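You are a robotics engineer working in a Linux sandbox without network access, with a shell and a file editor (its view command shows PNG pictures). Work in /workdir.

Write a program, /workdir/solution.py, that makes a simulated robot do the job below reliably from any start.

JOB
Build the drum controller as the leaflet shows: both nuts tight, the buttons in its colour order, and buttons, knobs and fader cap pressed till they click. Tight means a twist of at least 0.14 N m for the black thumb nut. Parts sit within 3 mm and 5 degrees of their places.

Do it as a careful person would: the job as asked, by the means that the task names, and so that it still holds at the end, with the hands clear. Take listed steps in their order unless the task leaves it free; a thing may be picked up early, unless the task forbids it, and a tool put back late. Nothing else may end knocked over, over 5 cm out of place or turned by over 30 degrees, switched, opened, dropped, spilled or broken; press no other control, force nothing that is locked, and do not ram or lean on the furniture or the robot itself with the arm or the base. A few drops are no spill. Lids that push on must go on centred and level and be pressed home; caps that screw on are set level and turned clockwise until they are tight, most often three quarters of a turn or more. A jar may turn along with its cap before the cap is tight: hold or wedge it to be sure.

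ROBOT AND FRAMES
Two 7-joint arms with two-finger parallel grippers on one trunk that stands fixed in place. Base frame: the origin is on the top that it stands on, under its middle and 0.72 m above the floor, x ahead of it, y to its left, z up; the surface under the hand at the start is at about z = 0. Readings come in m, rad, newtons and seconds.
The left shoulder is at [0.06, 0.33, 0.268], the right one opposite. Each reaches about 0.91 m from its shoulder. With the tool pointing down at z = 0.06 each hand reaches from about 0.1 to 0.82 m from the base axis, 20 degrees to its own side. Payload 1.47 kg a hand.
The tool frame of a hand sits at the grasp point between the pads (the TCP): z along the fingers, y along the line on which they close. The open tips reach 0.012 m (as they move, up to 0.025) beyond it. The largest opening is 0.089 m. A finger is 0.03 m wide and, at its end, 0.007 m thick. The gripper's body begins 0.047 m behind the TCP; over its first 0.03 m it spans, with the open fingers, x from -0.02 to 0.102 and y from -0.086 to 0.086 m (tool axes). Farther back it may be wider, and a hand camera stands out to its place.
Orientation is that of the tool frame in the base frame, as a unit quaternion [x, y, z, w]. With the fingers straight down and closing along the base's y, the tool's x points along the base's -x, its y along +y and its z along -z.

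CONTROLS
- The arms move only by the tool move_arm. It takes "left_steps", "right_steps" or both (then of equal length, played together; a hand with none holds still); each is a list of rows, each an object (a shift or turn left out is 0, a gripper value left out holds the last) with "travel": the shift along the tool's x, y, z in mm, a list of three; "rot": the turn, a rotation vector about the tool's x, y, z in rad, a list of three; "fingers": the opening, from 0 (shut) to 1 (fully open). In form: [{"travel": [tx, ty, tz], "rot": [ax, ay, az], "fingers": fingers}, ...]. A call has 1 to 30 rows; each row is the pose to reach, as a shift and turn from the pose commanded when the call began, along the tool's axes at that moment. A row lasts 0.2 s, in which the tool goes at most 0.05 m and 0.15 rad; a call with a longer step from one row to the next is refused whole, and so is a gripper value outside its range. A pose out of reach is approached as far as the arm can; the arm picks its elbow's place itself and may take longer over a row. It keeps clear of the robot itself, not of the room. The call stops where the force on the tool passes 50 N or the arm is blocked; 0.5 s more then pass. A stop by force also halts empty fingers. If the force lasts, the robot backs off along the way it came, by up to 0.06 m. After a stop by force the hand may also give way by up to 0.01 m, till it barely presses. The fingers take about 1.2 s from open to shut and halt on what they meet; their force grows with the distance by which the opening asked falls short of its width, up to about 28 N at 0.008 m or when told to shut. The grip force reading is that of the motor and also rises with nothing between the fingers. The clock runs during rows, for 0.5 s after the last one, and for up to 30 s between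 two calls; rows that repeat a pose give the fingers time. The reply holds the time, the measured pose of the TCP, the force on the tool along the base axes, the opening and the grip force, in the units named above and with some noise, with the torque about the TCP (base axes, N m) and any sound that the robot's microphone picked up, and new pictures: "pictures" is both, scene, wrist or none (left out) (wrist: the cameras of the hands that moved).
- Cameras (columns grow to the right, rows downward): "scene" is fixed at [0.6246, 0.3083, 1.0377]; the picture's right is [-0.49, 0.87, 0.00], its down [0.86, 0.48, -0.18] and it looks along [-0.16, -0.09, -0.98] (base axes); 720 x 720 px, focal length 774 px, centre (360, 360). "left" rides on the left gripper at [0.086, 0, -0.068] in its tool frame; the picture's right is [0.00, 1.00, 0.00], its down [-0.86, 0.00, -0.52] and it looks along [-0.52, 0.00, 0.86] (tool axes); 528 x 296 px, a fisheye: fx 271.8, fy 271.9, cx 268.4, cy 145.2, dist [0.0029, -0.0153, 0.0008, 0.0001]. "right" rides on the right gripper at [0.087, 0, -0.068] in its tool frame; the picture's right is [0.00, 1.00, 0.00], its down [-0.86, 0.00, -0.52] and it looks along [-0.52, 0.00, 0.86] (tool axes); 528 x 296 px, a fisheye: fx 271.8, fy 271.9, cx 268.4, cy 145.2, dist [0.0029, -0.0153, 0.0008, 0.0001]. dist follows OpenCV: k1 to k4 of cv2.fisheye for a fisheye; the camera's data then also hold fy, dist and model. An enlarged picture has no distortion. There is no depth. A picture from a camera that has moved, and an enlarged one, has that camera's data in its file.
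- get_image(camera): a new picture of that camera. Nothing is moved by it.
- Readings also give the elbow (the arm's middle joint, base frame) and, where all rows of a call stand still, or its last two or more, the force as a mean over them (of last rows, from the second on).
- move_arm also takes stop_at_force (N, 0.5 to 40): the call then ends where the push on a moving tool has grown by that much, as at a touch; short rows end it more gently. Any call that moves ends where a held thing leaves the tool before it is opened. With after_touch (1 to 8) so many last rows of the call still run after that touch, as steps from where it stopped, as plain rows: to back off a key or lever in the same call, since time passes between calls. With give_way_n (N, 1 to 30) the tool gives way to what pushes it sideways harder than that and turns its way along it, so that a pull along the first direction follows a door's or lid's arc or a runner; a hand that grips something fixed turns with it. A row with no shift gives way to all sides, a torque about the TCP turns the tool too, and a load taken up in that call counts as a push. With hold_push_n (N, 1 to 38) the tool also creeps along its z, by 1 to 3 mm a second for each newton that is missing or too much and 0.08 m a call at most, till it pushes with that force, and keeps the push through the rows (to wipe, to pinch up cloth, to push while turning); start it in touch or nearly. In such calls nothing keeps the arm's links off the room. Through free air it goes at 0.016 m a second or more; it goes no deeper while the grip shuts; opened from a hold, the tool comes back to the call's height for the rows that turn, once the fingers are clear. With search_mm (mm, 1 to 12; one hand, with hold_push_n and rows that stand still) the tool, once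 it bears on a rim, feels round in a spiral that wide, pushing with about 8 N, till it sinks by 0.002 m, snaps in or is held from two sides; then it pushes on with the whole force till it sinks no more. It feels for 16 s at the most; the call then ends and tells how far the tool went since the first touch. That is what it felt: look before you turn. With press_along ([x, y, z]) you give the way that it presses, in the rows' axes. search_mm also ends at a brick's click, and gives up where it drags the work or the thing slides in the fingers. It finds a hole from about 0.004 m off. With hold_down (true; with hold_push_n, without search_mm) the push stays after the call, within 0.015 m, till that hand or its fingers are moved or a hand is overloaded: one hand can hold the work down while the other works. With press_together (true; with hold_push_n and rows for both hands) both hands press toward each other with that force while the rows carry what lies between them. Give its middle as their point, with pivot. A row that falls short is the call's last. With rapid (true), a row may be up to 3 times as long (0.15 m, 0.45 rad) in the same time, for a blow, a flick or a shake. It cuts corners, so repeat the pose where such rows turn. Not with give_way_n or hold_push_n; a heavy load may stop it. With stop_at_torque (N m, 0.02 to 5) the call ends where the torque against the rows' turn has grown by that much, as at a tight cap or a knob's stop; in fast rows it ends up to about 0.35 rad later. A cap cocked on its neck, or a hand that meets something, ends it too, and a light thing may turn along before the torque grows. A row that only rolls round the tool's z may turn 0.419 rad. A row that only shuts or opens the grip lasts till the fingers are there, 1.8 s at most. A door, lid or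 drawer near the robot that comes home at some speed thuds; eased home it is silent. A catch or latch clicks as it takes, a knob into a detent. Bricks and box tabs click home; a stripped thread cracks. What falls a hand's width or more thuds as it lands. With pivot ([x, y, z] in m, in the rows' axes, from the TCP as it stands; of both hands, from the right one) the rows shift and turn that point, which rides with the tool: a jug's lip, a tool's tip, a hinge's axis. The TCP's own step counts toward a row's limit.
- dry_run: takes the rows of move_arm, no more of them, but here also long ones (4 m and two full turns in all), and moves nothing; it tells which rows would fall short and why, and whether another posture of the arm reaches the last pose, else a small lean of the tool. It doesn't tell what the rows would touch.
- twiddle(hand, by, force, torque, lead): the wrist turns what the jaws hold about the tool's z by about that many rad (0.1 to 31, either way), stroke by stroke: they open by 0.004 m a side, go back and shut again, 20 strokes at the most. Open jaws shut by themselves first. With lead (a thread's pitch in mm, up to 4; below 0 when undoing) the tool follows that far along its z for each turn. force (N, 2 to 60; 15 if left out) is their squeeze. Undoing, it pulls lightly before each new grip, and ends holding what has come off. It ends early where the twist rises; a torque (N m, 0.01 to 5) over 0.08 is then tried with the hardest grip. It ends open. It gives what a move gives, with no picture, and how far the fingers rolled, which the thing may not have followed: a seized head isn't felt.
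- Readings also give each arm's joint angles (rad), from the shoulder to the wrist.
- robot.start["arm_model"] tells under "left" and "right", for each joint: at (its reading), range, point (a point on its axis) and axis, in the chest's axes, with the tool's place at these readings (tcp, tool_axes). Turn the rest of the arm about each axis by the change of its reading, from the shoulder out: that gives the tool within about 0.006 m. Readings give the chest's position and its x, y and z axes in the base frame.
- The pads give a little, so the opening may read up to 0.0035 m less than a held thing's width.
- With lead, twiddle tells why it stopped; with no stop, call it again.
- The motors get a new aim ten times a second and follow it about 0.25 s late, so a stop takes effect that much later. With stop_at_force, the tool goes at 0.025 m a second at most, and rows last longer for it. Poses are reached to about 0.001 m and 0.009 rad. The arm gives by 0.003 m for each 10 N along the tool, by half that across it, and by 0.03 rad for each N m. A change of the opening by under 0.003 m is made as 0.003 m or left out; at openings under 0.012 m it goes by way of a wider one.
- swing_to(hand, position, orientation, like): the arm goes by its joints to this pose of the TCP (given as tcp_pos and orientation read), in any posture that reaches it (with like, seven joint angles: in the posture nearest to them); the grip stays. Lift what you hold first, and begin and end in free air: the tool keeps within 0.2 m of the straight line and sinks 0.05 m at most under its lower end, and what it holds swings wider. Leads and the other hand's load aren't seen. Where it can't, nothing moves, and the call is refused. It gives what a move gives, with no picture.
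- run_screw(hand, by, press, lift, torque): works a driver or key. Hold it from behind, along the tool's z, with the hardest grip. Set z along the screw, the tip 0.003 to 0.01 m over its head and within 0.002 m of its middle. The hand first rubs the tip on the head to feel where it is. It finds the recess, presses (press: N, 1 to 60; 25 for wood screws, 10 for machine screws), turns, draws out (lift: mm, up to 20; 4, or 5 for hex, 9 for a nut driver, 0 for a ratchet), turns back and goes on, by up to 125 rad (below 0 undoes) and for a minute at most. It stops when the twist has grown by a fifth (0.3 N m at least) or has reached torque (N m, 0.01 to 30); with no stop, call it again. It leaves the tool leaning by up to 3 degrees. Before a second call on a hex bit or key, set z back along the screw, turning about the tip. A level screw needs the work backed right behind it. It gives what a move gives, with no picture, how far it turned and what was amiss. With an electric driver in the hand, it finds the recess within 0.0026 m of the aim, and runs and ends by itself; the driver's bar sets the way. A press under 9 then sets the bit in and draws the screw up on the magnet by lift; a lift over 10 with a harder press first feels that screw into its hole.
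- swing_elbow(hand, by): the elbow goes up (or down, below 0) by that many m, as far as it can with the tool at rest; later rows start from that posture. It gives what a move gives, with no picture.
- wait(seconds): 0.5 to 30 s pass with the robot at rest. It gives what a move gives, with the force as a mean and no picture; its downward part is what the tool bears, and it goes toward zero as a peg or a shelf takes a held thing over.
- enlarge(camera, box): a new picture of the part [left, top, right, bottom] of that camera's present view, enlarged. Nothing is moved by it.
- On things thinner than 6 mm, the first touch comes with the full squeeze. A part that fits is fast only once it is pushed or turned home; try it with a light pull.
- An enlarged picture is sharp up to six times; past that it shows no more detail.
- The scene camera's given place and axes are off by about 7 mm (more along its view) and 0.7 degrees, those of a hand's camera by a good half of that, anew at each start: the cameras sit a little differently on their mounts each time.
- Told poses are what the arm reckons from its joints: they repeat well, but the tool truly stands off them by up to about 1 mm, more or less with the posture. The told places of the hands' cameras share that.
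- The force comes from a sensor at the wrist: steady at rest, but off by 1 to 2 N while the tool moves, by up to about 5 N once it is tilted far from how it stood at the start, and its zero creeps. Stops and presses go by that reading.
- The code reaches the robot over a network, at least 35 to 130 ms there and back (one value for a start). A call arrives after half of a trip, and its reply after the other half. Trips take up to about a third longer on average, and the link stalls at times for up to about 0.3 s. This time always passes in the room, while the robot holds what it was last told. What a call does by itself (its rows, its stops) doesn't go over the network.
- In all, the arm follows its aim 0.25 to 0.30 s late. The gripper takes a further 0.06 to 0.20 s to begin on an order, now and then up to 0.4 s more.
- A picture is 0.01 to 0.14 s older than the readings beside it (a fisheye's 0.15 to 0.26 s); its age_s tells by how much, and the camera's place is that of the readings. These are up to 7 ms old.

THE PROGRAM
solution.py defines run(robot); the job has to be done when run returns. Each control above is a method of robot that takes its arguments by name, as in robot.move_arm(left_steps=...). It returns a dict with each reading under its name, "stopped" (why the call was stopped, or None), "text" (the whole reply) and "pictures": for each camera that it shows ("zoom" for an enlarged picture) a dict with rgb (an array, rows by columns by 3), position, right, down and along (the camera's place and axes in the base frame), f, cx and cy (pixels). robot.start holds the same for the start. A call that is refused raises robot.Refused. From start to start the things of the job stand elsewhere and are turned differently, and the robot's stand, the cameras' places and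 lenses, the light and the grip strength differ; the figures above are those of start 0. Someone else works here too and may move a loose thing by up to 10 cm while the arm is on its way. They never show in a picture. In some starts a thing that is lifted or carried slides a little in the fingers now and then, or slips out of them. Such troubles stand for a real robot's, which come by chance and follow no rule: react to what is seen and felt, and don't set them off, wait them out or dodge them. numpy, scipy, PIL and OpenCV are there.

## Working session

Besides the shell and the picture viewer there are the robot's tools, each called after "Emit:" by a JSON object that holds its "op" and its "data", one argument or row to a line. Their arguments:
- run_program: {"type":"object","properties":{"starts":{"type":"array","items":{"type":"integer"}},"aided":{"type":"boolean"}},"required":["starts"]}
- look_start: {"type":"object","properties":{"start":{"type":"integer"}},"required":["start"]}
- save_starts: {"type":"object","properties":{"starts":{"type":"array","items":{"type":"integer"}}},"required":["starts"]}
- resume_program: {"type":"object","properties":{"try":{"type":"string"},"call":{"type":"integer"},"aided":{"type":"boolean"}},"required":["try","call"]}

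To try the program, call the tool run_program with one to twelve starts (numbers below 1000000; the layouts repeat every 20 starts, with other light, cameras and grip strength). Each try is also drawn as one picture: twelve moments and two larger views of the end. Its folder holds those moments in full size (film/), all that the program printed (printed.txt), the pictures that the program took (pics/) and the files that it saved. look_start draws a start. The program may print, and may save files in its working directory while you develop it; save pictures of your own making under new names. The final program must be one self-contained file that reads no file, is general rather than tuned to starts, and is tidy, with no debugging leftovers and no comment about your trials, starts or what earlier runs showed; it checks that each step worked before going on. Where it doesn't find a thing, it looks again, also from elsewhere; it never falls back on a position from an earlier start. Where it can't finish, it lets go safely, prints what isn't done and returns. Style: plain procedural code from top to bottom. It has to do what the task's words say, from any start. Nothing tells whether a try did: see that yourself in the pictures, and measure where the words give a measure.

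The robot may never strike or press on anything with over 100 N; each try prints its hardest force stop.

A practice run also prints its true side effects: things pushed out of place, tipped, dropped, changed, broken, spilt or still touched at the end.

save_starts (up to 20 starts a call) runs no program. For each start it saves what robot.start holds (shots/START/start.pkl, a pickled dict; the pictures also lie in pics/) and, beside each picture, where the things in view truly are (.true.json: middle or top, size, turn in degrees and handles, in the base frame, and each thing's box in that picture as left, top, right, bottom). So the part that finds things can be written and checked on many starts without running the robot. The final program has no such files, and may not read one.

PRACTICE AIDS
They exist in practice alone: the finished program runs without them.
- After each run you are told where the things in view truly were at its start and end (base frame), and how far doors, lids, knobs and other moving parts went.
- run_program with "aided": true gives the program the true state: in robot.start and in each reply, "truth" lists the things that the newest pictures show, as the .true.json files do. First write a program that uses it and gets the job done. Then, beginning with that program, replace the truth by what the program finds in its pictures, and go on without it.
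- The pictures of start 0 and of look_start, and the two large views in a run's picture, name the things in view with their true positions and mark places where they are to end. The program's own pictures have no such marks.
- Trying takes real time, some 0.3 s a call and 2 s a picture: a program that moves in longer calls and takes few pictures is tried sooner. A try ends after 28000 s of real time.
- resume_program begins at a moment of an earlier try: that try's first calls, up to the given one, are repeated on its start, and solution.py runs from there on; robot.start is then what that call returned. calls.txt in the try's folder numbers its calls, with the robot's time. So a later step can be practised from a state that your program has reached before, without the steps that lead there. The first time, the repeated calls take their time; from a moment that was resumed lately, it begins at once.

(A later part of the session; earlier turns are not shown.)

```bash
cd /workdir && ls && wc -l src/* && cat build.sh && cat sub.py
```

```text
__pycache__
build.sh
dev.py
devlib.py
exp
lint.py
mk.sh
pics
runs
sheet.py
shots
solution.py
src
src_018
src_019
start0
sub.py
survey.py
   69 src/10_head.py
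   65 src/20_geometry.py
  156 src/30_arm.py
   51 src/35_world.py
  155 src/40_motion.py
  193 src/50_camera.py
   38 src/55_colour.py
  220 src/60_assembly.py
  347 src/70_parts.py
  166 src/75_grasp.py
  165 src/80_stock.py
  161 src/82_handling.py
  203 src/85_steps.py
   92 src/90_run.py
 2081 total
#!/bin/bash
# with extras: a watchdog ends the try after LIMIT minutes of real time (default 20)
cd /workdir; cat src/*.py "$@" > solution.py
if [ $# -gt 0 ]; then cat >> solution.py <<F

_guarded=run
def run(robot):
    import threading, os, sys
    def bark(): print('WATCHDOG'); sys.stdout.flush(); os._exit(3)
    t=threading.Timer(${LIMIT:-20}*60,bark); t.daemon=True; t.start()
    try: _guarded(robot)
    finally: t.cancel()
F
fi
python3 -m py_compile solution.py
def sub(f,a,b):
    f=f if f.startswith(('/','exp')) else __import__('glob').glob('/workdir/src/'+f+'*')[0]
    s=open(f).read(); assert s.count(a)==1,(f,a,s.count(a)); open(f,'w').write(s.replace(a,b))
def redef(f,name,new):
    """replace a top-level function by name"""
    import re
    f=f if f.startswith(('/','exp')) else __import__('glob').glob('/workdir/src/'+f+'*')[0]
    s=open(f).read(); m=re.search(r'^def '+name+r'\(.*?(?=^\S|\Z)',s.replace('\n)','\n '),re.S|re.M); assert m,name
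    open(f,'w').write(s[:m.start()]+(new.strip('\n')+'\n\n\n' if new else '')+s[m.end():])
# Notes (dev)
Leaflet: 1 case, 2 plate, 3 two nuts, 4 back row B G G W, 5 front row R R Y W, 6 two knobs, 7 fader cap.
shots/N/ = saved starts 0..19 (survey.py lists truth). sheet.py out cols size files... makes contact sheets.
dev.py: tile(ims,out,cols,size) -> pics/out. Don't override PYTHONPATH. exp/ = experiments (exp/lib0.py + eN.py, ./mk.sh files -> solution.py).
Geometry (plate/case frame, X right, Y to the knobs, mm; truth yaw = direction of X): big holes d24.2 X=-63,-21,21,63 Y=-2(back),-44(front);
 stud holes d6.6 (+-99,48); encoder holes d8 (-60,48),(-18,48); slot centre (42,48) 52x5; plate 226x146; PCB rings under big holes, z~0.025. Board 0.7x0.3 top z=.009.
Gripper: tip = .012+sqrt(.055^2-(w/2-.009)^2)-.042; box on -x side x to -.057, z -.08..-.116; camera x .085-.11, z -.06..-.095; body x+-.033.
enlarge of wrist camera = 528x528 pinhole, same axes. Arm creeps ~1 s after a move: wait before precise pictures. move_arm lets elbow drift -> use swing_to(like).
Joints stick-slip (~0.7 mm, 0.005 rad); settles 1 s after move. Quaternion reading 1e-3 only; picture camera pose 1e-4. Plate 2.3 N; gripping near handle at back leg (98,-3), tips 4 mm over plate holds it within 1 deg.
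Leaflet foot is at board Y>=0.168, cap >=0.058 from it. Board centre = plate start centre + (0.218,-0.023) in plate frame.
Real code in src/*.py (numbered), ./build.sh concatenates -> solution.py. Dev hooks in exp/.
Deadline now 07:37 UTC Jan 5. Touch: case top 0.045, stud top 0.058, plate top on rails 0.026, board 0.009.
Stud d6 x13 (tip d4), shaft d6 x15 (tip d4), lever 8x3 x13 at X=42. Plate 3 thick; stud hole d6.8; handle legs (+-99; 4,-56) d8 foot d11, top 27.5; rails X=+-62, 10 wide.
Button body d24 z0-18, flange d29 18-20.5, cap d23 to 30.5 (top d20). Nut boss d13.5x4 + disc d22x10, hole d6.4. Knob d20x17 (top d17.4).
```

```bash
cd /workdir && cat src/10_head.py src/20_geometry.py src/30_arm.py src/35_world.py
```

```text
"""Builds the drum controller: face plate, thumb nuts, buttons, knobs and fader cap.

Lengths are in metres and angles in radians. A pose is a 4 x 4 matrix. The frame of the case
and of the face plate has x along the long side and y toward the knobs. The frame of a small
part has its origin in the middle of its foot and z toward its top. The left hand does the work.
"""
from collections import Counter
from contextlib import suppress
from types import SimpleNamespace

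import cv2
import numpy as np
from scipy import ndimage
from scipy.optimize import least_squares
from scipy.spatial.transform import Rotation

MM = 0.001
DEG = np.pi / 180
UP = np.array([0.0, 0.0, 1.0])

# The work board, the case and the face plate.
BOARD_HALF = (0.35, 0.15)
BOARD_RIM = 0.004
BOARD_TOP = 0.009
CASE_HALF = (0.115, 0.075)
CASE_TOP = 0.045
CIRCUIT_TOP = 0.0253
PLATE_HALF = (0.113, 0.073)
PLATE_THICK = 0.003
PLATE_TOP = CASE_TOP + PLATE_THICK
SLOT_HALF = (0.026, 0.0025)
HANDLE_X = 0.099
HANDLE_WIDTH = 0.008
RAIL_TOP = 0.023
RAILS_X = (-0.281, -0.155)
PLATE_ON_RAILS = (-0.218, 0.025, RAIL_TOP + PLATE_THICK - BOARD_TOP)
LEAFLET_LEAN = 36 * DEG
LEAFLET_WIDTH = 0.42
TABLE_EDGE = -0.188
BUTTON_HOLES = np.array([(x, y) for y in (-2, -44) for x in (-63, -21, 21, 63)]) * MM
STUDS = np.array([(-99, 48), (99, 48)]) * MM
SHAFTS = np.array([(-60, 48), (-18, 48)]) * MM
LEVER = np.array([42, 48]) * MM

# The hand.
FULL_OPENING = 0.089
SPARE_OPENING = 0.01
NUT_TORQUE = 0.2

# Fitting outlines: a clear edge in levels per pixel, and the leeway of a thing that stands level.
EDGE_STRENGTH = 4.0
EDGE_BLEED = 0.2 * MM
LEVEL = np.array([0.01, 0.01, 0, 0, 0, 0.2])
NEAR_LEVEL = np.array([0.01, 0.01, 0.0005, 0, 0, 0.2])
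LOOSE = np.array([0.003, 0.003, 0.002, 0.15, 0.15, 0.15])
LOOSE_PLATE = np.array([0.001, 0.001, 0.001, 0.015, 0.015, 0.015])
IN_FINGERS = np.array([0.001, 0.0003, 0.0003, 0.003, 0.03, 0.003])

# Places on the board over which the hand's camera looks for parts.
STATIONS = [(-0.28, -0.11), (-0.28, 0.09), (-0.08, 0.09), (-0.08, -0.11),
            (0.12, -0.11), (0.12, 0.09), (0.32, 0.09), (0.32, -0.11)]
MIDDLE_STATIONS = [(0.03, 0), (-0.1, 0), (0.15, 0), (-0.22, 0), (0.03, 0.08), (0.03, -0.08)]
OUTER_STATIONS = [(x * side, 0.15 * side) for side in (1, -1) for x in (0.42, 0.21, 0, -0.21, -0.42)]


class Trouble(Exception):
    """A step did not work; the message tells what was amiss."""


# ---------------------------------------------------------------- geometry

def pose_of(position=(0, 0, 0), axes=np.eye(3)):
    pose = np.eye(4)
    pose[:3, :3] = axes
    pose[:3, 3] = position
    return pose


def turn(x=0.0, y=0.0, z=0.0):
    """The pose that turns by this rotation vector."""
    return pose_of(axes=cv2.Rodrigues(np.array([x, y, z], float))[0])


def shift(x=0.0, y=0.0, z=0.0):
    return pose_of((x, y, z))


def level_pose(x, y, z, yaw):
    return shift(x, y, z) @ turn(z=yaw)


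def yaw_of(pose):
    return np.arctan2(pose[1, 0], pose[0, 0])


def inverse(pose):
    return np.linalg.inv(pose)


def placed(pose, points):
    """Points of a frame, in the frame in which its pose is given."""
    return np.asarray(points) @ pose[:3, :3].T + pose[:3, 3]


def at_height(points, z):
    points = np.asarray(points, float)
    return np.concatenate([points, np.full(points.shape[:-1] + (1,), z)], -1)


def length(vectors):
    return np.linalg.norm(vectors, axis=-1)


def unit(vectors):
    return vectors / np.maximum(length(vectors), 1e-12)[..., None]


def rotation_vector(axes):
    return Rotation.from_matrix(axes).as_rotvec()


def angles(count):
    return np.arange(count) * 2 * np.pi / count


def circle(count):
    return np.stack([np.cos(angles(count)), np.sin(angles(count))], 1)


def hand_down(yaw, lean=0.0):
    """A hand that points down with its camera toward yaw, its fingers leaning that way."""
    return turn(z=yaw) @ turn(x=np.pi) @ turn(y=lean)


# ---------------------------------------------------------------- arm model and obstacles

def read_arm(start, hand):
    model = start["arm_model"][hand]
    chest = pose_of(start["chest position"], np.transpose(start["chest axes"]))
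    axis = unit(np.array(model["axis"]) @ chest[:3, :3].T)
    cross = np.array([np.cross(np.eye(3), a) for a in axis])
    tool = Rotation.from_matrix(np.transpose(model["tool_axes"])).as_matrix()
    return SimpleNamespace(at=np.array(model["at"]), limits=np.array(model["range"]), axis=axis,
                           cross=cross, point=placed(chest, model["point"]),
                           tool=chest @ pose_of(model["tcp"], tool))


def forward(arm, joints):
    """For rows of joint angles: the tool poses, and the axes and points of the joints."""
    link = np.tile(np.eye(4), (len(joints), 1, 1))
    axes, points = [], []
    for i in range(7):
        axes.append(link[:, :3, :3] @ arm.axis[i])
        points.append(link[:, :3, :3] @ arm.point[i] + link[:, :3, 3])
        angle = (joints[:, i] - arm.at[i])[:, None, None]
        step = np.tile(np.eye(4), (len(joints), 1, 1))
        step[:, :3, :3] += (np.sin(angle) * arm.cross[i]
                            + (1 - np.cos(angle)) * (arm.cross[i] @ arm.cross[i]))
        step[:, :3, 3] = arm.point[i] - step[:, :3, :3] @ arm.point[i]
        link = link @ step
    return link @ arm.tool, np.stack(axes, 1), np.stack(points, 1)


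def solve_joints(arm, tools, seeds, rounds=40):
    """Joint angles near the seeds that reach the tool poses, and which of them do."""
    joints = seeds.copy()
    low, high = arm.limits[:, 0] + 0.1, arm.limits[:, 1] - 0.1
    for i in range(rounds):
        reached, axes, points = forward(arm, joints)
        twist = rotation_vector(tools[:, :3, :3] @ reached[:, :3, :3].transpose(0, 2, 1))
        error = np.hstack([tools[:, :3, 3] - reached[:, :3, 3], 0.25 * twist])
        jacobian = np.concatenate([np.cross(axes, reached[:, None, :3, 3] - points),
                                   0.25 * axes], 2)
        square = jacobian.transpose(0, 2, 1) @ jacobian + 1e-4 * np.eye(6)
        upright = -0.2 * joints * [0, 0, 1, 0, 0.3, 0, 0] * (i < rounds - 10)
        wanted = error - np.einsum("nij,ni->nj", jacobian, upright)
        step = upright + (jacobian @ np.linalg.solve(square, wanted[..., None]))[..., 0]
        joints += step / np.maximum(1, np.abs(step).max(1, keepdims=True) / 0.4)
        joints[:, :6] = np.clip(joints[:, :6], low[:6], high[:6])
        joints[:, 6] = (joints[:, 6] + np.pi) % (2 * np.pi) - np.pi
    return joints, (length(error) < 0.5 * MM) & (np.abs(joints[:, 6]) < high[6] - 0.1)


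def fingertip(width):
    """How far the fingertips reach beyond the TCP at this opening."""
    return np.sqrt(0.055 ** 2 - (width / 2 - 0.009) ** 2) - 0.030


def finger_points(width):
    points = []
    for back in (0, 0.003, 0.007, 0.012, 0.019, 0.028, 0.04):
        for x in np.linspace(-0.015, 0.015, 9 if back < 0.01 else 5):
            for y in (width / 2, width / 2 + 0.007 + 0.15 * back):
                points += [(x, side * y, fingertip(width) - back) for side in (-1, 1)]
    return np.array(points)


def hand_balls(width):
    """Balls (x, y, z, radius) in the tool frame that cover the hand behind its fingers."""
    balls = [(0.097, 0, -0.078, 0.021), (0.07, 0, -0.10, 0.012),
             (0, 0, -0.15, 0.042), (0, 0, -0.19, 0.046)]
    for side in (-1, 1):
        balls += [(0, side * (width / 2 + 0.019), fingertip(width) - 0.05, 0.014),
                  (0, side * (width / 2 + 0.032), -0.048, 0.016)]
        balls += [(-0.05, side * 0.012, z, 0.009) for z in (-0.086, -0.111)]
    balls += [(x, y, z, 0.02) for x in (-0.014, 0.016) for y in (-0.034, 0, 0.034)
              for z in (-0.066, -0.105)]
    return np.array(balls)


def arm_balls(arm, joints):
    """Middles and radii of balls that cover the elbow, the forearm and the wrist."""
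    tools, axes, points = forward(arm, joints)
    elbow, wrist = points[:, 3], points[:, 5]
    forearm = axes[:, 4] * np.sign(np.sum(axes[:, 4] * (elbow - wrist), 1))[:, None]
    middles = [elbow, wrist + 0.29 * forearm, wrist + 0.2 * forearm, wrist + 0.1 * forearm, wrist,
               tools[:, :3, 3] - 0.245 * tools[:, :3, 2]]
    return np.stack(middles, 1), np.array([0.09, 0.07, 0.06, 0.075, 0.075, 0.055])


def box(pose, low, high):
    low, high = np.array(low), np.array(high)
    return inverse(pose @ shift(*(low + high) / 2)), (high - low) / 2, False


def cylinder(pose, radius, low, high):
    half = np.array([radius, (high - low) / 2])
    return inverse(pose @ shift(z=(low + high) / 2)), half, True


def solid_corners(solid, margin):
    to_solid, half, is_round = solid
    half = half + margin
    rim = half[0] * circle(16) if is_round else half[:2] * [(1, 1), (1, -1), (-1, 1), (-1, -1)]
    return placed(inverse(to_solid), np.vstack([at_height(rim, side * half[-1]) for side in (-1, 1)]))


def clearance(solids, points):
    """The distance from each point to the nearest solid, below zero inside one."""
    nearest = np.full(points.shape[:-1], np.inf)
    for to_solid, half, is_round in solids:
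        local = np.abs(placed(to_solid, points))
        if is_round:
            local = np.stack([np.hypot(local[..., 0], local[..., 1]), local[..., 2]], -1)
        outside = local - half
        nearest = np.minimum(nearest, length(np.maximum(outside, 0))
                             + np.minimum(outside.max(-1), 0))
    return nearest


def solids_near(solids, point, radius):
    return [solid for solid in solids if clearance([solid], np.array([point]))[0] < radius]


def carried(tools, points):
    return points @ tools[:, :3, :3].transpose(0, 2, 1) + tools[:, None, :3, 3]


def finger_room(solids, tools, width):
    return clearance(solids, carried(tools, finger_points(width))).min(1)


def hand_room(solids, tools, width):
    balls = hand_balls(width)
    return (clearance(solids, carried(tools, balls[:, :3])) - balls[:, 3]).min(1)


def arm_room(job, solids, joints):
    middles, radii = arm_balls(job.arm, joints)
    return (clearance(solids, middles) - radii).min(1)


def postures(job, tools, solids):
    """The best posture for each tool pose, and its cost, infinite where there is none."""
    wrist = tools[:, :3, 3] - 0.245 * tools[:, :3, 2] - job.arm.point[0]
    best, costs = np.zeros((len(tools), 7)), np.full(len(tools), np.inf)
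    for forearm_roll in (0.0, 1.2, -1.2):
        seeds = np.tile([0, 0.2, 0, 1.9, forearm_roll, 0.9, 0], (len(tools), 1))
        seeds[:, 0] = np.arctan2(wrist[:, 1], wrist[:, 0]) * job.arm.axis[0, 2]
        joints, reached = solve_joints(job.arm, tools, seeds)
        size = np.abs(joints)
        cost = (0.5 * size[:, 2] ** 2 + 0.25 * size[:, 4] ** 2 + 0.04 * size[:, 6] ** 2
                + 4 * np.maximum(size[:, 6] - 2.4, 0) + 4 * np.maximum(0.9 - joints[:, 3], 0)
                + 4 * np.maximum(joints[:, 3] - 2.85, 0) + np.maximum(size[:, 0] - 1.4, 0))
        cost[~reached | (joints[:, 3] < 0.55) | (arm_room(job, solids, joints) < 0.005)] = np.inf
        best[cost < costs] = joints[cost < costs]
        costs = np.minimum(cost, costs)
    return best, costs


def plate_solids(plate):
    return [box(plate, (*np.negative(PLATE_HALF), -PLATE_THICK), (*PLATE_HALF, 0))] + handle_solids(plate)


def handle_solids(plate):
    return [box(plate, (x - 0.0045, -0.061, 0), (x + 0.0045, 0.009, 0.028)) for x in (-HANDLE_X, HANDLE_X)]


def pin_solids(case):
    return [cylinder(case @ shift(*pin), 0.004, 0, 0.015) for pin in (*STUDS, *SHAFTS, LEVER)]


def large_solids(job):
    """The space behind the robot, its trunk, the arm's column, the leaflet, case and plate."""
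    column = shift(*job.arm.point[0, :2])
    solids = [box(np.eye(4), (-2, -2, 0), (-0.2, 2, 2)),
              cylinder(np.eye(4), 0.07, 0, 1),
              cylinder(column, 0.065, 0, 0.02),
              cylinder(column, 0.052, 0, 0.16),
              cylinder(column, 0.068, 0.16, 0.34)]
    if job.leaflet is not None:
        solids.append(job.leaflet)
    if job.case is not None:
        solids.append(box(job.case, (*np.negative(CASE_HALF), -0.04), (*CASE_HALF, 0)))
        solids += pin_solids(job.case)
    if job.plate is not None:
        solids += plate_solids(job.plate)
    return solids


def leaflet_solid(foot, left, right):
    return box(foot @ turn(x=-LEAFLET_LEAN), (left, 0, 0), (right, 0.3, 0.335))


def rail_solids(job):
    return [box(job.board, (x - 0.007, -0.05, 0), (x + 0.007, 0.1, RAIL_TOP - BOARD_TOP)) for x in RAILS_X]


def supports(job):
    """The table, the board with its rails, and the large things."""
    solids = [box(np.eye(4), (-2, -2, -1), (2, 2, 0))] + large_solids(job)
    if job.board is not None:
        solids += [box(job.board, (*np.negative(BOARD_HALF), -0.03), (*BOARD_HALF, 0))] + rail_solids(job)
    return solids


def obstacles(job, without=None):
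    """Everything known to stand in the hand's way, but for one part."""
    return supports(job) + part_solids(part for part in job.parts + job.fitted if part is not without)
```

```bash
cd /workdir && cat src/40_motion.py src/50_camera.py src/55_colour.py
```

```text
# ---------------------------------------------------------------- moving the hand

def command(job, name, **arguments):
    """Calls a control of the robot and keeps its readings and what it heard."""
    try:
        reply = getattr(job.robot, name)(**arguments)
    except job.robot.Refused as refusal:
        raise Trouble(f"the robot refused a call ({refusal})") from None
    if "left_tcp_pos" in reply:
        job.reading = reply
    job.sounds += str(reply.get("heard", ""))
    return reply


def tool_pose(job):
    axes = Rotation.from_quat(job.reading["left_orientation"]).as_matrix()
    return pose_of(job.reading["left_tcp_pos"], axes)


def joint_angles(job):
    return np.array(job.reading["left_joint angles"])


def opening(job):
    return job.reading["left_width"]


def rest(job, seconds=1.0):
    """Lets the arm settle. Gives the upward force on the tool."""
    return command(job, "wait", seconds=seconds)["left_wrist_force"][2]


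def set_fingers(job, width):
    share = float(np.clip(width / FULL_OPENING, 0, 1))
    return command(job, "move_arm", left_steps=[{"fingers": share}])


def rows_toward(start, goal, pace):
    step = inverse(start) @ goal
    travel, twist = step[:3, 3], rotation_vector(step[:3, :3])
    count = int(np.clip(np.ceil(max(length(travel) / pace, length(twist) / 0.1)), 1, 30))
    return [{"travel": (travel / MM * share).tolist(), "rot": (twist * share).tolist()}
            for share in np.arange(1, count + 1) / count]


def glide(job, goal, pace=0.02, touch=None):
    """Moves the tool straight to a pose. Tells whether a force stopped it on the way."""
    if length(job.aim[:3, 3] - tool_pose(job)[:3, 3]) > 4 * MM:
        job.aim = tool_pose(job)
    guard = {} if touch is None else {"stop_at_force": touch}
    reply = command(job, "move_arm", left_steps=rows_toward(job.aim, goal, pace), **guard)
    job.aim = tool_pose(job) if reply["stopped"] else goal
    return bool(reply["stopped"])


def feel_toward(job, goal, pace, force):
    """Glides until the tool is stopped twice in one place, since a jolt may pass for a touch.
    Tells whether it met something."""
    for _ in range(6):
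        start = job.aim
        if not glide(job, goal, pace, force):
            return False
        if length((job.aim - start)[:3, 3]) < 1.5 * MM:
            break
    return True


def pose_at(job, joints):
    return forward(job.arm, joints[None])[0][0]


def swing(job, joints, goal, halvings=4):
    """Swings the arm to a tool pose in a posture. Where the robot finds no way, the way is
    halved, and with a load its shortest pieces are glided along."""
    quaternion = Rotation.from_matrix(goal[:3, :3]).as_quat()
    try:
        stopped = command(job, "swing_to", hand="left", position=goal[:3, 3].tolist(),
                          orientation=quaternion.tolist(), like=joints.tolist())["stopped"]
    except Trouble:
        if halvings > 0:
            middle = (joint_angles(job) + joints) / 2
            swing(job, middle, pose_at(job, middle), halvings - 1)
            swing(job, joints, goal, halvings - 1)
            return
        if job.held is None and job.plate_grip is None:
            raise
        stopped = feel_toward(job, goal, 0.01, 8)
    job.aim = tool_pose(job) if stopped else goal
    if stopped:
        raise Trouble("the arm was stopped on its way")


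def way_is_clear(job, solids, start, end, load):
    joints = start + np.linspace(0, 1, 40)[:, None] * (end - start)
    tools = forward(job.arm, joints)[0]
    room = np.minimum.reduce([finger_room(solids, tools, opening(job)),
                              hand_room(solids, tools, opening(job)),
                              arm_room(job, solids, joints),
                              clearance(solids, carried(tools, load)).min(1)])
    ramp = np.minimum(room[0] + np.linspace(-3, 60, 40) * MM, room[-1] + np.linspace(60, -3, 40) * MM)
    return np.all(room > np.minimum(ramp, 0.015))


def posture_near(job, joints, tool):
    return solve_joints(job.arm, tool[None], joints[None], rounds=10)[0][0]


def raised(job, joints, height):
    """A posture near the given one with the tool that much higher."""
    return posture_near(job, joints, shift(z=height) @ pose_at(job, joints))


def travel(job, goal, joints=None, load=np.zeros((1, 3))):
    """Swings the tool to a pose in free air, over what stands between. The load is points in
    the tool frame."""
    solids = obstacles(job)
    if joints is None:
        (joints,), (cost,) = postures(job, goal[None], solids)
        if not np.isfinite(cost):
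            raise Trouble("a pose is out of reach")
    now = joint_angles(job)
    middle = (now + joints) / 2
    ways = [[now, joints]]
    for height in (0.03, 0.06, 0.1, 0.15, 0.22):
        first, last = raised(job, now, height), raised(job, joints, height)
        ways += [[now, raised(job, middle, height), joints], [now, first, joints],
                 [now, last, joints], [now, first, last, joints]]
    for way in ways:
        if all(way_is_clear(job, solids, a, b, load) for a, b in zip(way, way[1:])):
            break
    else:
        raise Trouble("no clear way leads to a pose")
    stops = []
    for a, b in zip(way, way[1:]):
        pieces = int(np.ceil(np.abs(b - a)[:6].max() / 1.2 + 1e-6))
        stops += [a + (b - a) * (i + 1) / pieces for i in range(pieces)]
    for stop in stops[:-1]:
        swing(job, stop, pose_at(job, stop))
    swing(job, joints, goal)


def park_right_arm(job):
    """Lifts the right hand over the leaflet and turns that arm away from the work."""
    start = job.robot.start
    arm = read_arm(start, "right")
    tool = shift(z=max(0.42 - arm.tool[2, 3], 0)) @ arm.tool
    command(job, "move_arm", right_steps=rows_toward(arm.tool, tool, 0.03))
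    joints = np.array(job.reading["right_joint angles"])
    reach = tool[:3, 3] - arm.point[0]
    joints[0] -= (np.arctan2(reach[1], reach[0]) + 0.2) * arm.axis[0, 2]
    tool = forward(arm, joints[None])[0][0]
    command(job, "swing_to", hand="right", position=tool[:3, 3].tolist(),
            orientation=Rotation.from_matrix(tool[:3, :3]).as_quat().tolist(), like=joints.tolist())


# ---------------------------------------------------------------- pictures

def camera_pose(picture):
    axes = np.transpose([picture["right"], picture["down"], picture["along"]])
    return pose_of(picture["position"], Rotation.from_matrix(axes).as_matrix())


def view_of(picture, correction):
    """An undistorted picture with its camera's pose, as told and as corrected."""
    told = camera_pose(picture)
    return SimpleNamespace(told=told, pose=told @ correction, focal=picture["f"],
                           centre=np.array([picture["cx"], picture["cy"]]) - 0.5,
                           rgb=np.asarray(picture["rgb"], np.float32))


def project(view, points):
    local = (np.asarray(points) - view.pose[:3, 3]) @ view.pose[:3, :3]
    return view.centre + view.focal * local[..., :2] / np.maximum(local[..., 2:], 1e-3)


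def on_plane(view, pixels, z):
    """Where the rays through these pixels meet the level z."""
    rays = at_height((pixels - view.centre) / view.focal, 1) @ view.pose[:3, :3].T
    return view.pose[:3, 3] + rays * ((z - view.pose[2, 3]) / np.minimum(rays[..., 2:], -1e-3))


def pixels_per_metre(view, point):
    return view.focal / placed(inverse(view.pose), point)[2]


def sample(image, pixels, outside=np.nan):
    pixels = np.clip(pixels, -1e4, 1e4).astype(np.float32)
    return cv2.remap(image, pixels[..., 0], pixels[..., 1], cv2.INTER_LINEAR,
                     borderMode=cv2.BORDER_CONSTANT, borderValue=(outside,) * 4)


def grid_on(pose, half, step):
    """Points of a grid on the plane z = 0 of a pose; rows run along y, columns along x."""
    x, y = (np.arange(-round(h / step), round(h / step) + 1) * step for h in half)
    return placed(pose, at_height(np.stack(np.meshgrid(x, y), -1), 0))


def flattened(view, image, grid):
    """The image as it lies on a grid, not-a-number where it does not reach."""
    middle = grid[grid.shape[0] // 2, grid.shape[1] // 2]
    spacing = length(grid[0, 1] - grid[0, 0]) * pixels_per_metre(view, middle)
    if 1.5 < spacing < 20:
        image = cv2.GaussianBlur(image, (0, 0), 0.4 * spacing)
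    return sample(image, project(view, grid))


def enlarged(job, camera, pixel, half, correction):
    rows, columns = np.shape(job.robot.start["pictures"][camera]["rgb"])[:2]
    half = int(np.clip(half, 44, rows // 2))
    u, v = (int(np.clip(p, half, size - half)) for p, size in zip(pixel, (columns, rows)))
    reply = command(job, "enlarge", camera=camera, box=[u - half, v - half, u + half, v + half])
    return view_of(reply["pictures"]["zoom"], correction)


def hand_view(job, point, radius):
    """An enlarged picture from the hand's camera of that much around a point."""
    lens, tool = job.robot.start["pictures"]["left"], tool_pose(job)
    local = placed(inverse(tool @ job.mount @ job.correction), point)
    off_axis = np.arctan2(length(local[:2]), local[2])
    pixel = np.array([lens["cx"], lens["cy"]]) + lens["f"] * off_axis * unit(local[:2])
    half = lens["f"] * np.arctan(radius / length(local))
    view = enlarged(job, "left", pixel, half, job.correction)
    view.hidden = finger_mask(view, tool, opening(job))
    return view


def finger_mask(view, tool, width):
    mask = np.zeros(view.rgb.shape[:2], np.uint8)
    tip = fingertip(width)
    body = [(x, y, z) for x in (-0.034, 0.034) for y in (-0.052, 0.052) for z in (-0.046, -0.085)]
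    fill_hull(mask, project(view, placed(tool, body)))
    for side in (-1, 1):
        finger = [(x, side * (width / 2 + y), z) for x in (-0.0168, 0.0168)
                  for y, z in ((-0.0008, tip + 0.001), (0.009, tip + 0.001), (0.013, tip - 0.04),
                               (-0.0008, tip - 0.04))]
        knuckle = [(x, side * (width / 2 + y), z) for x in (-0.017, 0.017)
                   for y, z in ((-0.001, tip - 0.036), (0.018, tip - 0.036), (0.05, -0.05), (-0.02, -0.05))]
        for corners in (finger, knuckle):
            fill_hull(mask, project(view, placed(tool, corners)))
    return mask > 0


def fill_hull(mask, pixels):
    hull = cv2.convexHull(np.clip(pixels, -3e4, 3e4).astype(np.float32))
    cv2.fillConvexPoly(mask, np.round(hull * 16).astype(np.int32), 1, shift=4)


def without_solids(view, solids):
    """The view in which these solids count as hiding what lies behind them."""
    mask = view.hidden.astype(np.uint8)
    for solid in solids:
        corners = solid_corners(solid, MM)
        if placed(inverse(view.pose), corners)[:, 2].min() > 0.01:
            fill_hull(mask, project(view, corners))
    return SimpleNamespace(**{**vars(view), "hidden": mask > 0})


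def scene_view(job):
    view = view_of(command(job, "get_image", camera="scene")["pictures"]["scene"], np.eye(4))
    view.hidden = np.zeros(view.rgb.shape[:2], bool)
    return view


def looking_poses(job, point, distance, yaws, leans):
    """Tool poses from which the hand's camera sees a point, a little above its axis."""
    ahead = placed(job.mount, unit(np.array([0, -0.1, 1])) * distance)
    return np.array([shift(*point) @ hand_down(yaw, lean) @ shift(*-ahead)
                     for yaw in yaws for lean in leans])


def go_to_best(job, tools, penalties=0.0):
    """Travels to the handiest of these tool poses and comes to rest there."""
    solids = obstacles(job)
    joints, costs = postures(job, tools, solids)
    costs = costs + penalties + 0.05 * length(joints - joint_angles(job))
    room = np.minimum(finger_room(solids, tools, opening(job)), hand_room(solids, tools, opening(job)))
    costs[room < 0.015] = np.inf
    for i in np.argsort(costs)[:4]:
        if np.isfinite(costs[i]):
            try:
                travel(job, tools[i], joints[i])
            except Trouble:
                continue
            rest(job)
            return
    raise Trouble("no pose to look from is in reach")


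def look_down_at(job, point, distance, yaws=angles(24)):
    """Brings the hand's camera over a point, as straight above it as the arm allows."""
    leans = np.radians([25, 10, 40, -5, -20, -35])
    tools = looking_poses(job, point, distance, yaws, leans)
    go_to_best(job, tools, np.tile(2 * (leans - 25 * DEG) ** 2, len(yaws)))


def find_edges(image, pixels, normals, reach):
    """Searches along each normal for the strongest edge, a rising one in a plain image and
    any in a coloured one. Gives the offsets in pixels and the edges' strengths."""
    steps = np.arange(-np.ceil(reach) - 2, np.ceil(reach) + 2.1, 0.5)
    profiles = sample(image, pixels[:, None] + steps[:, None] * normals[:, None])
    slopes = ndimage.gaussian_filter1d(profiles, 1.6, axis=1, order=1, truncate=2.5)[:, 3:-3] * 2
    slopes = np.nan_to_num(length(slopes) if slopes.ndim == 3 else slopes)
    steps = steps[3:-3]
    peaks = (slopes[:, 1:-1] >= slopes[:, :-2]) & (slopes[:, 1:-1] > slopes[:, 2:])
    merit = slopes[:, 1:-1] * peaks * np.exp(-0.5 * (steps[1:-1] / reach) ** 2)
    rows, best = np.arange(len(pixels)), merit.argmax(1) + 1
    before, peak, after = (slopes[rows, best + i] for i in (-1, 0, 1))
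    fraction = 0.5 * (after - before) / np.maximum(2 * peak - before - after, 1e-9)
    return steps[best] + 0.5 * np.clip(fraction, -1, 1), peak * (merit.max(1) > 0)


def nudged(pose, change):
    """The pose shifted and turned about its own origin by six numbers along the base axes."""
    return pose_of(pose[:3, 3] + change[:3], turn(*change[3:])[:3, :3] @ pose[:3, :3])


def fit_outline(pose, sights, outline, reaches, leeway):
    """Moves a pose until its outline lies on edges in the pictures. A sight is a view and its
    image, the leeway tells how free each of the six motions is. Gives the pose and the share of
    the outline in view that has an edge on it."""
    for reach in reaches:
        slopes, gaps, weights = [], [], []
        for view, image in sights:
            points, normals = outline(view, pose)
            pixels = project(view, points)
            seen = sample((~view.hidden).astype(np.float32), pixels[:, None], 0)[:, 0] > 0.99
            if seen.sum() < 5:
                continue
            points, normals, pixels = points[seen], normals[seen], pixels[seen]
            scale = pixels_per_metre(view, pose[:3, 3])
            offsets, strengths = find_edges(image, pixels, normals, max(reach * scale, 1.5))
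            local = placed(inverse(pose), points)
            moved = [project(view, placed(nudged(pose, 1e-4 * e), local)) for e in np.eye(6)]
            slopes.append(np.einsum("kni,ni->nk", moved - pixels, normals) / 1e-4 / scale)
            gaps.append(offsets / scale)
            weights.append(np.clip(strengths / EDGE_STRENGTH, 0, 1) ** 2)
        if not gaps:
            return pose, 0.0
        gaps, weights = np.hstack(gaps), np.hstack(weights)
        slopes = np.column_stack([np.vstack(slopes) * leeway, np.full(len(gaps), EDGE_BLEED)])
        change = np.zeros(7)
        for spread in np.array([1, 0.5, 0.3, 0.2]) * reach:
            trust = weights / (1 + ((gaps - slopes @ change) / spread) ** 2) ** 2 / MM ** 2
            change = np.linalg.solve((slopes.T * trust) @ slopes + np.eye(7), (slopes.T * trust) @ gaps)
        pose = nudged(pose, change[:6] * leeway)
    return pose, np.mean(weights * (np.abs(gaps - slopes @ change) < 0.5 * reach))


# ---------------------------------------------------------------- colours

# Shades as (red over green, blue over green, brightness), in logarithms against the blue board.
PALETTE = {
    "board": [(0, 0, 0), (0.07, -0.06, -0.5), (0.1, -0.08, -0.75), (0.05, -0.02, -0.9)],
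    "wood": [(0.44, -0.53, 0.3), (0.47, -0.58, -0.2), (0.5, -0.6, -0.7), (0.33, -0.48, 0.5)],
    "floor": [(0.36, -0.4, 0)],
    "white": [(0.24, -0.27, 0.7), (0.3, -0.35, 0.4)],
    "black": [(0.28, -0.24, -0.5), (0.2, -0.14, -1.2), (0.42, -0.33, -1.3)],
    "blue": [(-0.2, 0.2, 0), (-0.25, 0.23, -0.6)],
    "green": [(-0.4, -0.7, -0.4), (-0.05, -0.5, 0.2)],
    "red": [(1.25, -0.4, -0.4), (0.9, -0.3, 0.1)],
    "orange": [(0.68, -0.7, 0.25), (0.87, -0.95, -0.4)],
    "yellow": [(0.28, -0.9, 0.4), (0.47, -1.25, -0.1)],
}


def shades(job, view, blur=1.0):
    """A picture as shades, in which light and shadow count for less than colour."""
    logs = np.log((cv2.GaussianBlur(view.rgb, (0, 0), blur) + 6) / (job.board_rgb + 6))
    return (logs @ [[1, 0, 0.1], [-1, -1, 0.1], [0, 1, 0.1]]).astype(np.float32)


def likeness(job, view):
    """For each colour, by how much each pixel is nearer to it than to any other."""
    image = shades(job, view)
    gaps = [np.min([length(image - np.float32(shade) * np.float32([1, 1, 0.3])) for shade in group], 0)
            for group in PALETTE.values()]
    first, second = np.sort(gaps, 0)[:2]
    return {colour: np.where(gap == first, second, first) - gap - view.hidden for colour, gap in zip(PALETTE, gaps)}


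def board_colour(views, board):
    grid = grid_on(board, np.subtract(BOARD_HALF, 0.02), 5 * MM)
    rgb = np.nan_to_num(np.vstack([sample(view.rgb, project(view, grid)) for view in views]))
    return np.median(rgb[(rgb[..., 2] > 1.05 * rgb[..., 0]) & (rgb[..., 2] > rgb[..., 1])], 0)
```

```bash
cd /workdir && cat src/60_assembly.py
```

```text
# ---------------------------------------------------------------- finding the large things

def blueness(view):
    return 100 * np.log((view.rgb[..., 2] + 8) / (view.rgb[..., 0] + 8))


def rectangle_edge(half, step):
    """Points on a rectangle's sides and their inward normals."""
    points, normals = [], []
    for axis in (0, 1):
        along = np.arange(-half[1 - axis] + step, half[1 - axis] - step / 2, step)
        for side in (-1, 1):
            points += [np.roll((side * half[axis], a), axis) for a in along]
            normals += [np.roll((-side, 0), axis)] * len(along)
    return np.array(points), np.array(normals, float)


def flat_outline(points, normals):
    """The outline of a flat figure, in the form that fit_outline asks for."""
    along = normals[:, ::-1] * [1, -1]

    def outline(view, pose):
        spots, ahead, inside = (project(view, placed(pose, at_height(points + 1e-4 * step, 0)))
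                                for step in (0, along, normals))
        across = unit(ahead - spots)[:, ::-1] * [1, -1]
        across *= np.sign(np.sum(across * (inside - spots), 1))[:, None]
        return placed(pose, at_height(points, 0)), across
    return outline


def find_board(view):
    """The rough pose of the blue work board, its y axis toward the leaflet, or None."""
    step = 4 * MM
    grid = grid_on(shift(0.55, 0.2, BOARD_TOP), (0.6, 0.5), step)
    blue = np.nan_to_num(flattened(view, blueness(view), grid), nan=-99) > 12
    blue = ndimage.binary_opening(ndimage.binary_closing(blue, iterations=1))
    labels, count = ndimage.label(blue)
    if count == 0:
        return None
    largest = labels == np.argmax(np.bincount(labels[blue]))
    middle, sides, angle = cv2.minAreaRect(grid[largest][:, :2].astype(np.float32))
    if abs(max(sides) - 2 * BOARD_HALF[0]) > 0.08 or abs(min(sides) - 2 * BOARD_HALF[1]) > 0.06:
        return None
    yaw = angle * DEG + (sides[0] < sides[1]) * np.pi / 2
    return level_pose(*middle, BOARD_TOP, yaw + np.pi * (np.cos(yaw) > 0))


def ring_response(view, grid):
    """How much the circuit board looks like a contact ring around each point of a grid."""
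    step = length(grid[0, 1] - grid[0, 0])
    radii = length(grid_on(np.eye(4), (0.01, 0.01), step))
    template = np.clip((0.85 * MM - np.abs(radii - 6.35 * MM)) / step + 0.5, 0, 1)
    template += np.clip((2 * MM - radii) / step + 0.5, 0, 1)
    yellow = np.nan_to_num(flattened(view, view.rgb[..., 0] - 0.6 * view.rgb[..., 2], grid))
    yellow += (np.indices(yellow.shape).sum(0) % 2).astype(np.float32) * 4
    match = cv2.matchTemplate(yellow, template.astype(np.float32), cv2.TM_CCOEFF_NORMED)
    return np.pad(match, len(template) // 2)


def find_rings(view, around, half):
    """The middles of the contact rings in view within so much of a point."""
    grid = grid_on(shift(*around[:2], CIRCUIT_TOP), (half, half), 0.4 * MM)
    match = ring_response(view, grid)
    rings = []
    for row, column in np.argwhere((match == ndimage.maximum_filter(match, 31)) & (match > 0.6)):
        ring = grid[row, column].copy()
        for axis, (a, b, c) in enumerate((match[row, column - 1:column + 2], match[row - 1:row + 2, column])):
            ring[axis] += 0.4 * MM * 0.5 * (c - a) / max(2 * b - a - c, 1e-6)
        rings.append(ring)
    return np.reshape(rings, (-1, 3))


def greenness_at(view, points):
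    rgb = sample(view.rgb, project(view, points)[:, None])[:, 0] + 8
    return np.nansum(np.log(rgb[:, 1] / rgb[:, 0]) > 0.03)


def find_case(view, around, half=0.16):
    """The pose of the open case from its contact rings, and the rings that belong to it."""
    rings = find_rings(view, around, half)
    circuit = at_height([(x, y) for x in np.linspace(-0.07, 0.07, 8) for y in (0.017, 0.025)],
                        CIRCUIT_TOP - CASE_TOP)
    best, most = (None, [], []), 5
    for a in rings:
        for b in rings[np.abs(length(rings - a) - 0.042) < 2.5 * MM]:
            for hole in BUTTON_HOLES:
                case = level_pose(*a[:2], CASE_TOP, np.arctan2(*(b - a)[1::-1])) @ shift(*-hole)
                gaps = length(placed(case, at_height(BUTTON_HOLES, 0))[:, None, :2] - rings[:, :2])
                found = gaps.min(1) < 5 * MM
                if found.sum() >= 5:
                    merit = found.sum() + greenness_at(view, placed(case, circuit)) / 8
                    if merit > most:
                        best, most = (case, np.flatnonzero(found), rings[gaps.argmin(1)[found]]), merit
    case, numbers, rings = best
    if case is not None:
        model, seen = BUTTON_HOLES[numbers] @ [1, 1j], rings[:, :2] @ [1, 1j]
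        yaw = np.angle(np.vdot(model - model.mean(), seen - seen.mean()))
        middle = seen.mean() - np.exp(1j * yaw) * model.mean()
        case = level_pose(middle.real, middle.imag, CASE_TOP, yaw)
    return case, numbers, rings


def solve_calibration(sightings, case):
    """The camera's true place on its mount and the case's pose, from rings seen in several
    views, and how far the rings are then off in each view."""
    def poses(x):
        return shift(*x[:3]) @ turn(*x[3:6]), nudged(case, np.array([*x[6:9], 0, 0, x[9]]))

    def gaps(x):
        correction, pose = poses(x)
        rings = placed(pose, at_height(BUTTON_HOLES, CIRCUIT_TOP - CASE_TOP))
        for view, _, _ in sightings:
            view.pose = view.told @ correction
        return [(project(view, rings[numbers]) - pixels) / pixels_per_metre(view, pose[:3, 3])
                for view, numbers, pixels in sightings]

    def residuals(x):
        views = [np.vstack([(gap - gap.mean(0)) / (0.06 * MM), gap.mean(0) / (0.2 * MM)]) for gap in gaps(x)]
        return np.hstack([np.vstack(views).ravel(), x[:3] / 0.004, x[3:6] / 0.007, x[8] / (0.5 * MM)])

    x = least_squares(residuals, np.zeros(10), x_scale=MM, loss="soft_l1").x
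    return (*poses(x), np.array([length(gap).mean() for gap in gaps(x)]))


def calibrate_camera(job):
    """Looks at the case's contact rings from all round to learn how the camera sits."""
    middle = placed(job.case, (0, -0.023, CIRCUIT_TOP - CASE_TOP))
    outward = np.arctan2(*(middle - job.arm.point[0])[1::-1])
    sightings = []
    for yaw, lean, distance in ((-130, 0, 0.2), (-65, 0, 0.2), (0, 0, 0.2), (0, -20, 0.22),
                                (65, 0, 0.2), (130, 0, 0.2), (90, 0, 0.3)):
        try:
            go_to_best(job, looking_poses(job, middle, distance, [outward + yaw * DEG], [lean * DEG]))
        except Trouble:
            continue
        view = hand_view(job, middle, 0.085)
        case, numbers, rings = find_case(view, middle, 0.1)
        if case is None or length(case[:3, 3] - job.case[:3, 3]) > 0.02:
            continue
        sightings.append((view, numbers, project(view, rings)))
    if len(sightings) < 5:
        raise Trouble("the contact rings were seen too seldom")
    correction, case, gaps = solve_calibration(sightings, job.case)
    if gaps.max() > 1.2 * MM:
        raise Trouble("the views of the contact rings disagree")
    job.correction, job.case = correction, level_pose(*case[:2, 3], CASE_TOP, yaw_of(case))


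def plate_edge():
    """Points on the edges of the plate's face and normals that point onto the face."""
    slot, into_slot = rectangle_edge(SLOT_HALF, 1.25 * MM)
    pieces = [rectangle_edge(PLATE_HALF, 5 * MM), (LEVER + slot, -into_slot)]
    for middles, radius, count in ((BUTTON_HOLES, 0.0121, 28), (STUDS, 0.0034, 12), (SHAFTS, 0.004, 12)):
        pieces += [(middle + radius * circle(count), circle(count)) for middle in middles]
    return [np.vstack(column) for column in zip(*pieces)]


def search_plate(view, around, yaws):
    """The level pose near a point at which the plate's edges best match the picture."""
    step = 1.5 * MM
    grid = grid_on(shift(*around), (0.25, 0.25), step)
    red = flattened(view, np.where(view.hidden, np.nan, np.log(view.rgb[..., 0] + 10)), grid)
    slopes = np.nan_to_num(np.dstack([ndimage.gaussian_filter(red, 1.0, order=order, truncate=2)
                                      for order in ((0, 1), (1, 0))]))
    slopes = (slopes / (length(slopes)[..., None] + 0.03)).astype(np.float32)
    size, most, best = round(0.14 / step), -np.inf, None
    for yaw in yaws:
        points, normals = (vectors @ turn(z=yaw)[:2, :2].T for vectors in plate_edge())
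        kernel = np.zeros((2 * size + 1, 2 * size + 1, 2), np.float32)
        np.add.at(kernel, tuple(np.round(points / step).astype(int).T[::-1] + size), normals)
        _, merit, _, (column, row) = cv2.minMaxLoc(cv2.matchTemplate(slopes, kernel, cv2.TM_CCORR))
        if merit > most:
            most, best = merit, level_pose(*grid[row + size, column + size], yaw)
    return best


def fit_plate(view, plate, leeway, reaches):
    sights = [(without_solids(view, handle_solids(plate)), view.rgb[..., 0])]
    return fit_outline(plate, sights, flat_outline(*plate_edge()), np.array(reaches) * MM, leeway)


def fit_loose_plate(view, plate):
    """Fits the plate in all six motions, from a rough pose."""
    plate, _ = fit_plate(view, plate, LOOSE_PLATE, (15, 12, 10, 8, 8, 6, 6, 5, 4, 3))
    return fit_plate(view, plate, 3 * LOOSE_PLATE, (2, 2, 1, 0.7, 0.7))


def case_shows(job, view):
    """Whether the wooden rim of the case shows where it is expected."""
    rim = at_height(rectangle_edge(np.subtract(CASE_HALF, 4 * MM), 2 * MM)[0], 0)
    redness = np.where(view.hidden, np.nan, view.rgb[..., 0] - view.rgb[..., 1:].max(2))
    redness = sample(redness, project(view, placed(job.case, rim))[:, None])
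    return np.sum(redness > -3) >= 3 * np.sum(redness <= -3)


def fit_board(views, board):
    sights = [(view, blueness(view)) for view in views]
    edge = flat_outline(*rectangle_edge(np.subtract(BOARD_HALF, BOARD_RIM), 5 * MM))
    return fit_outline(board, sights, edge, np.array([30, 20, 10, 5, 3]) * MM, 3 * LEVEL)


def find_leaflet(job, views):
    """The leaflet as a solid, from the white paper behind the board, or None."""
    ground = job.board @ shift(z=-BOARD_TOP)
    grid = grid_on(ground @ shift(y=0.26), (0.4, 0.1), 2 * MM)
    paper = np.any([sample(likeness(job, view)["white"], project(view, grid), 0) > 0
                    for view in views], 0)
    labels, _ = ndimage.label(ndimage.binary_opening(ndimage.binary_closing(paper), iterations=2))
    points = placed(inverse(ground), grid[(labels > 0) & (np.bincount(labels.ravel())[labels] > 400)])
    if len(points) == 0:
        return None
    feet = []
    for yaw in np.radians(np.arange(-30, 31)):
        local = placed(turn(z=-yaw), points)
        feet.append((yaw, local[local[:, 1] < local[:, 1].min() + 6 * MM]))
    yaw, foot = max(feet, key=lambda entry: len(entry[1]))
    return leaflet_solid(ground @ turn(z=yaw) @ shift(y=foot[:, 1].min() - 5 * MM),
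                         foot[:, 0].max() - LEAFLET_WIDTH - 0.03, foot[:, 0].min() + LEAFLET_WIDTH + 0.03)
```

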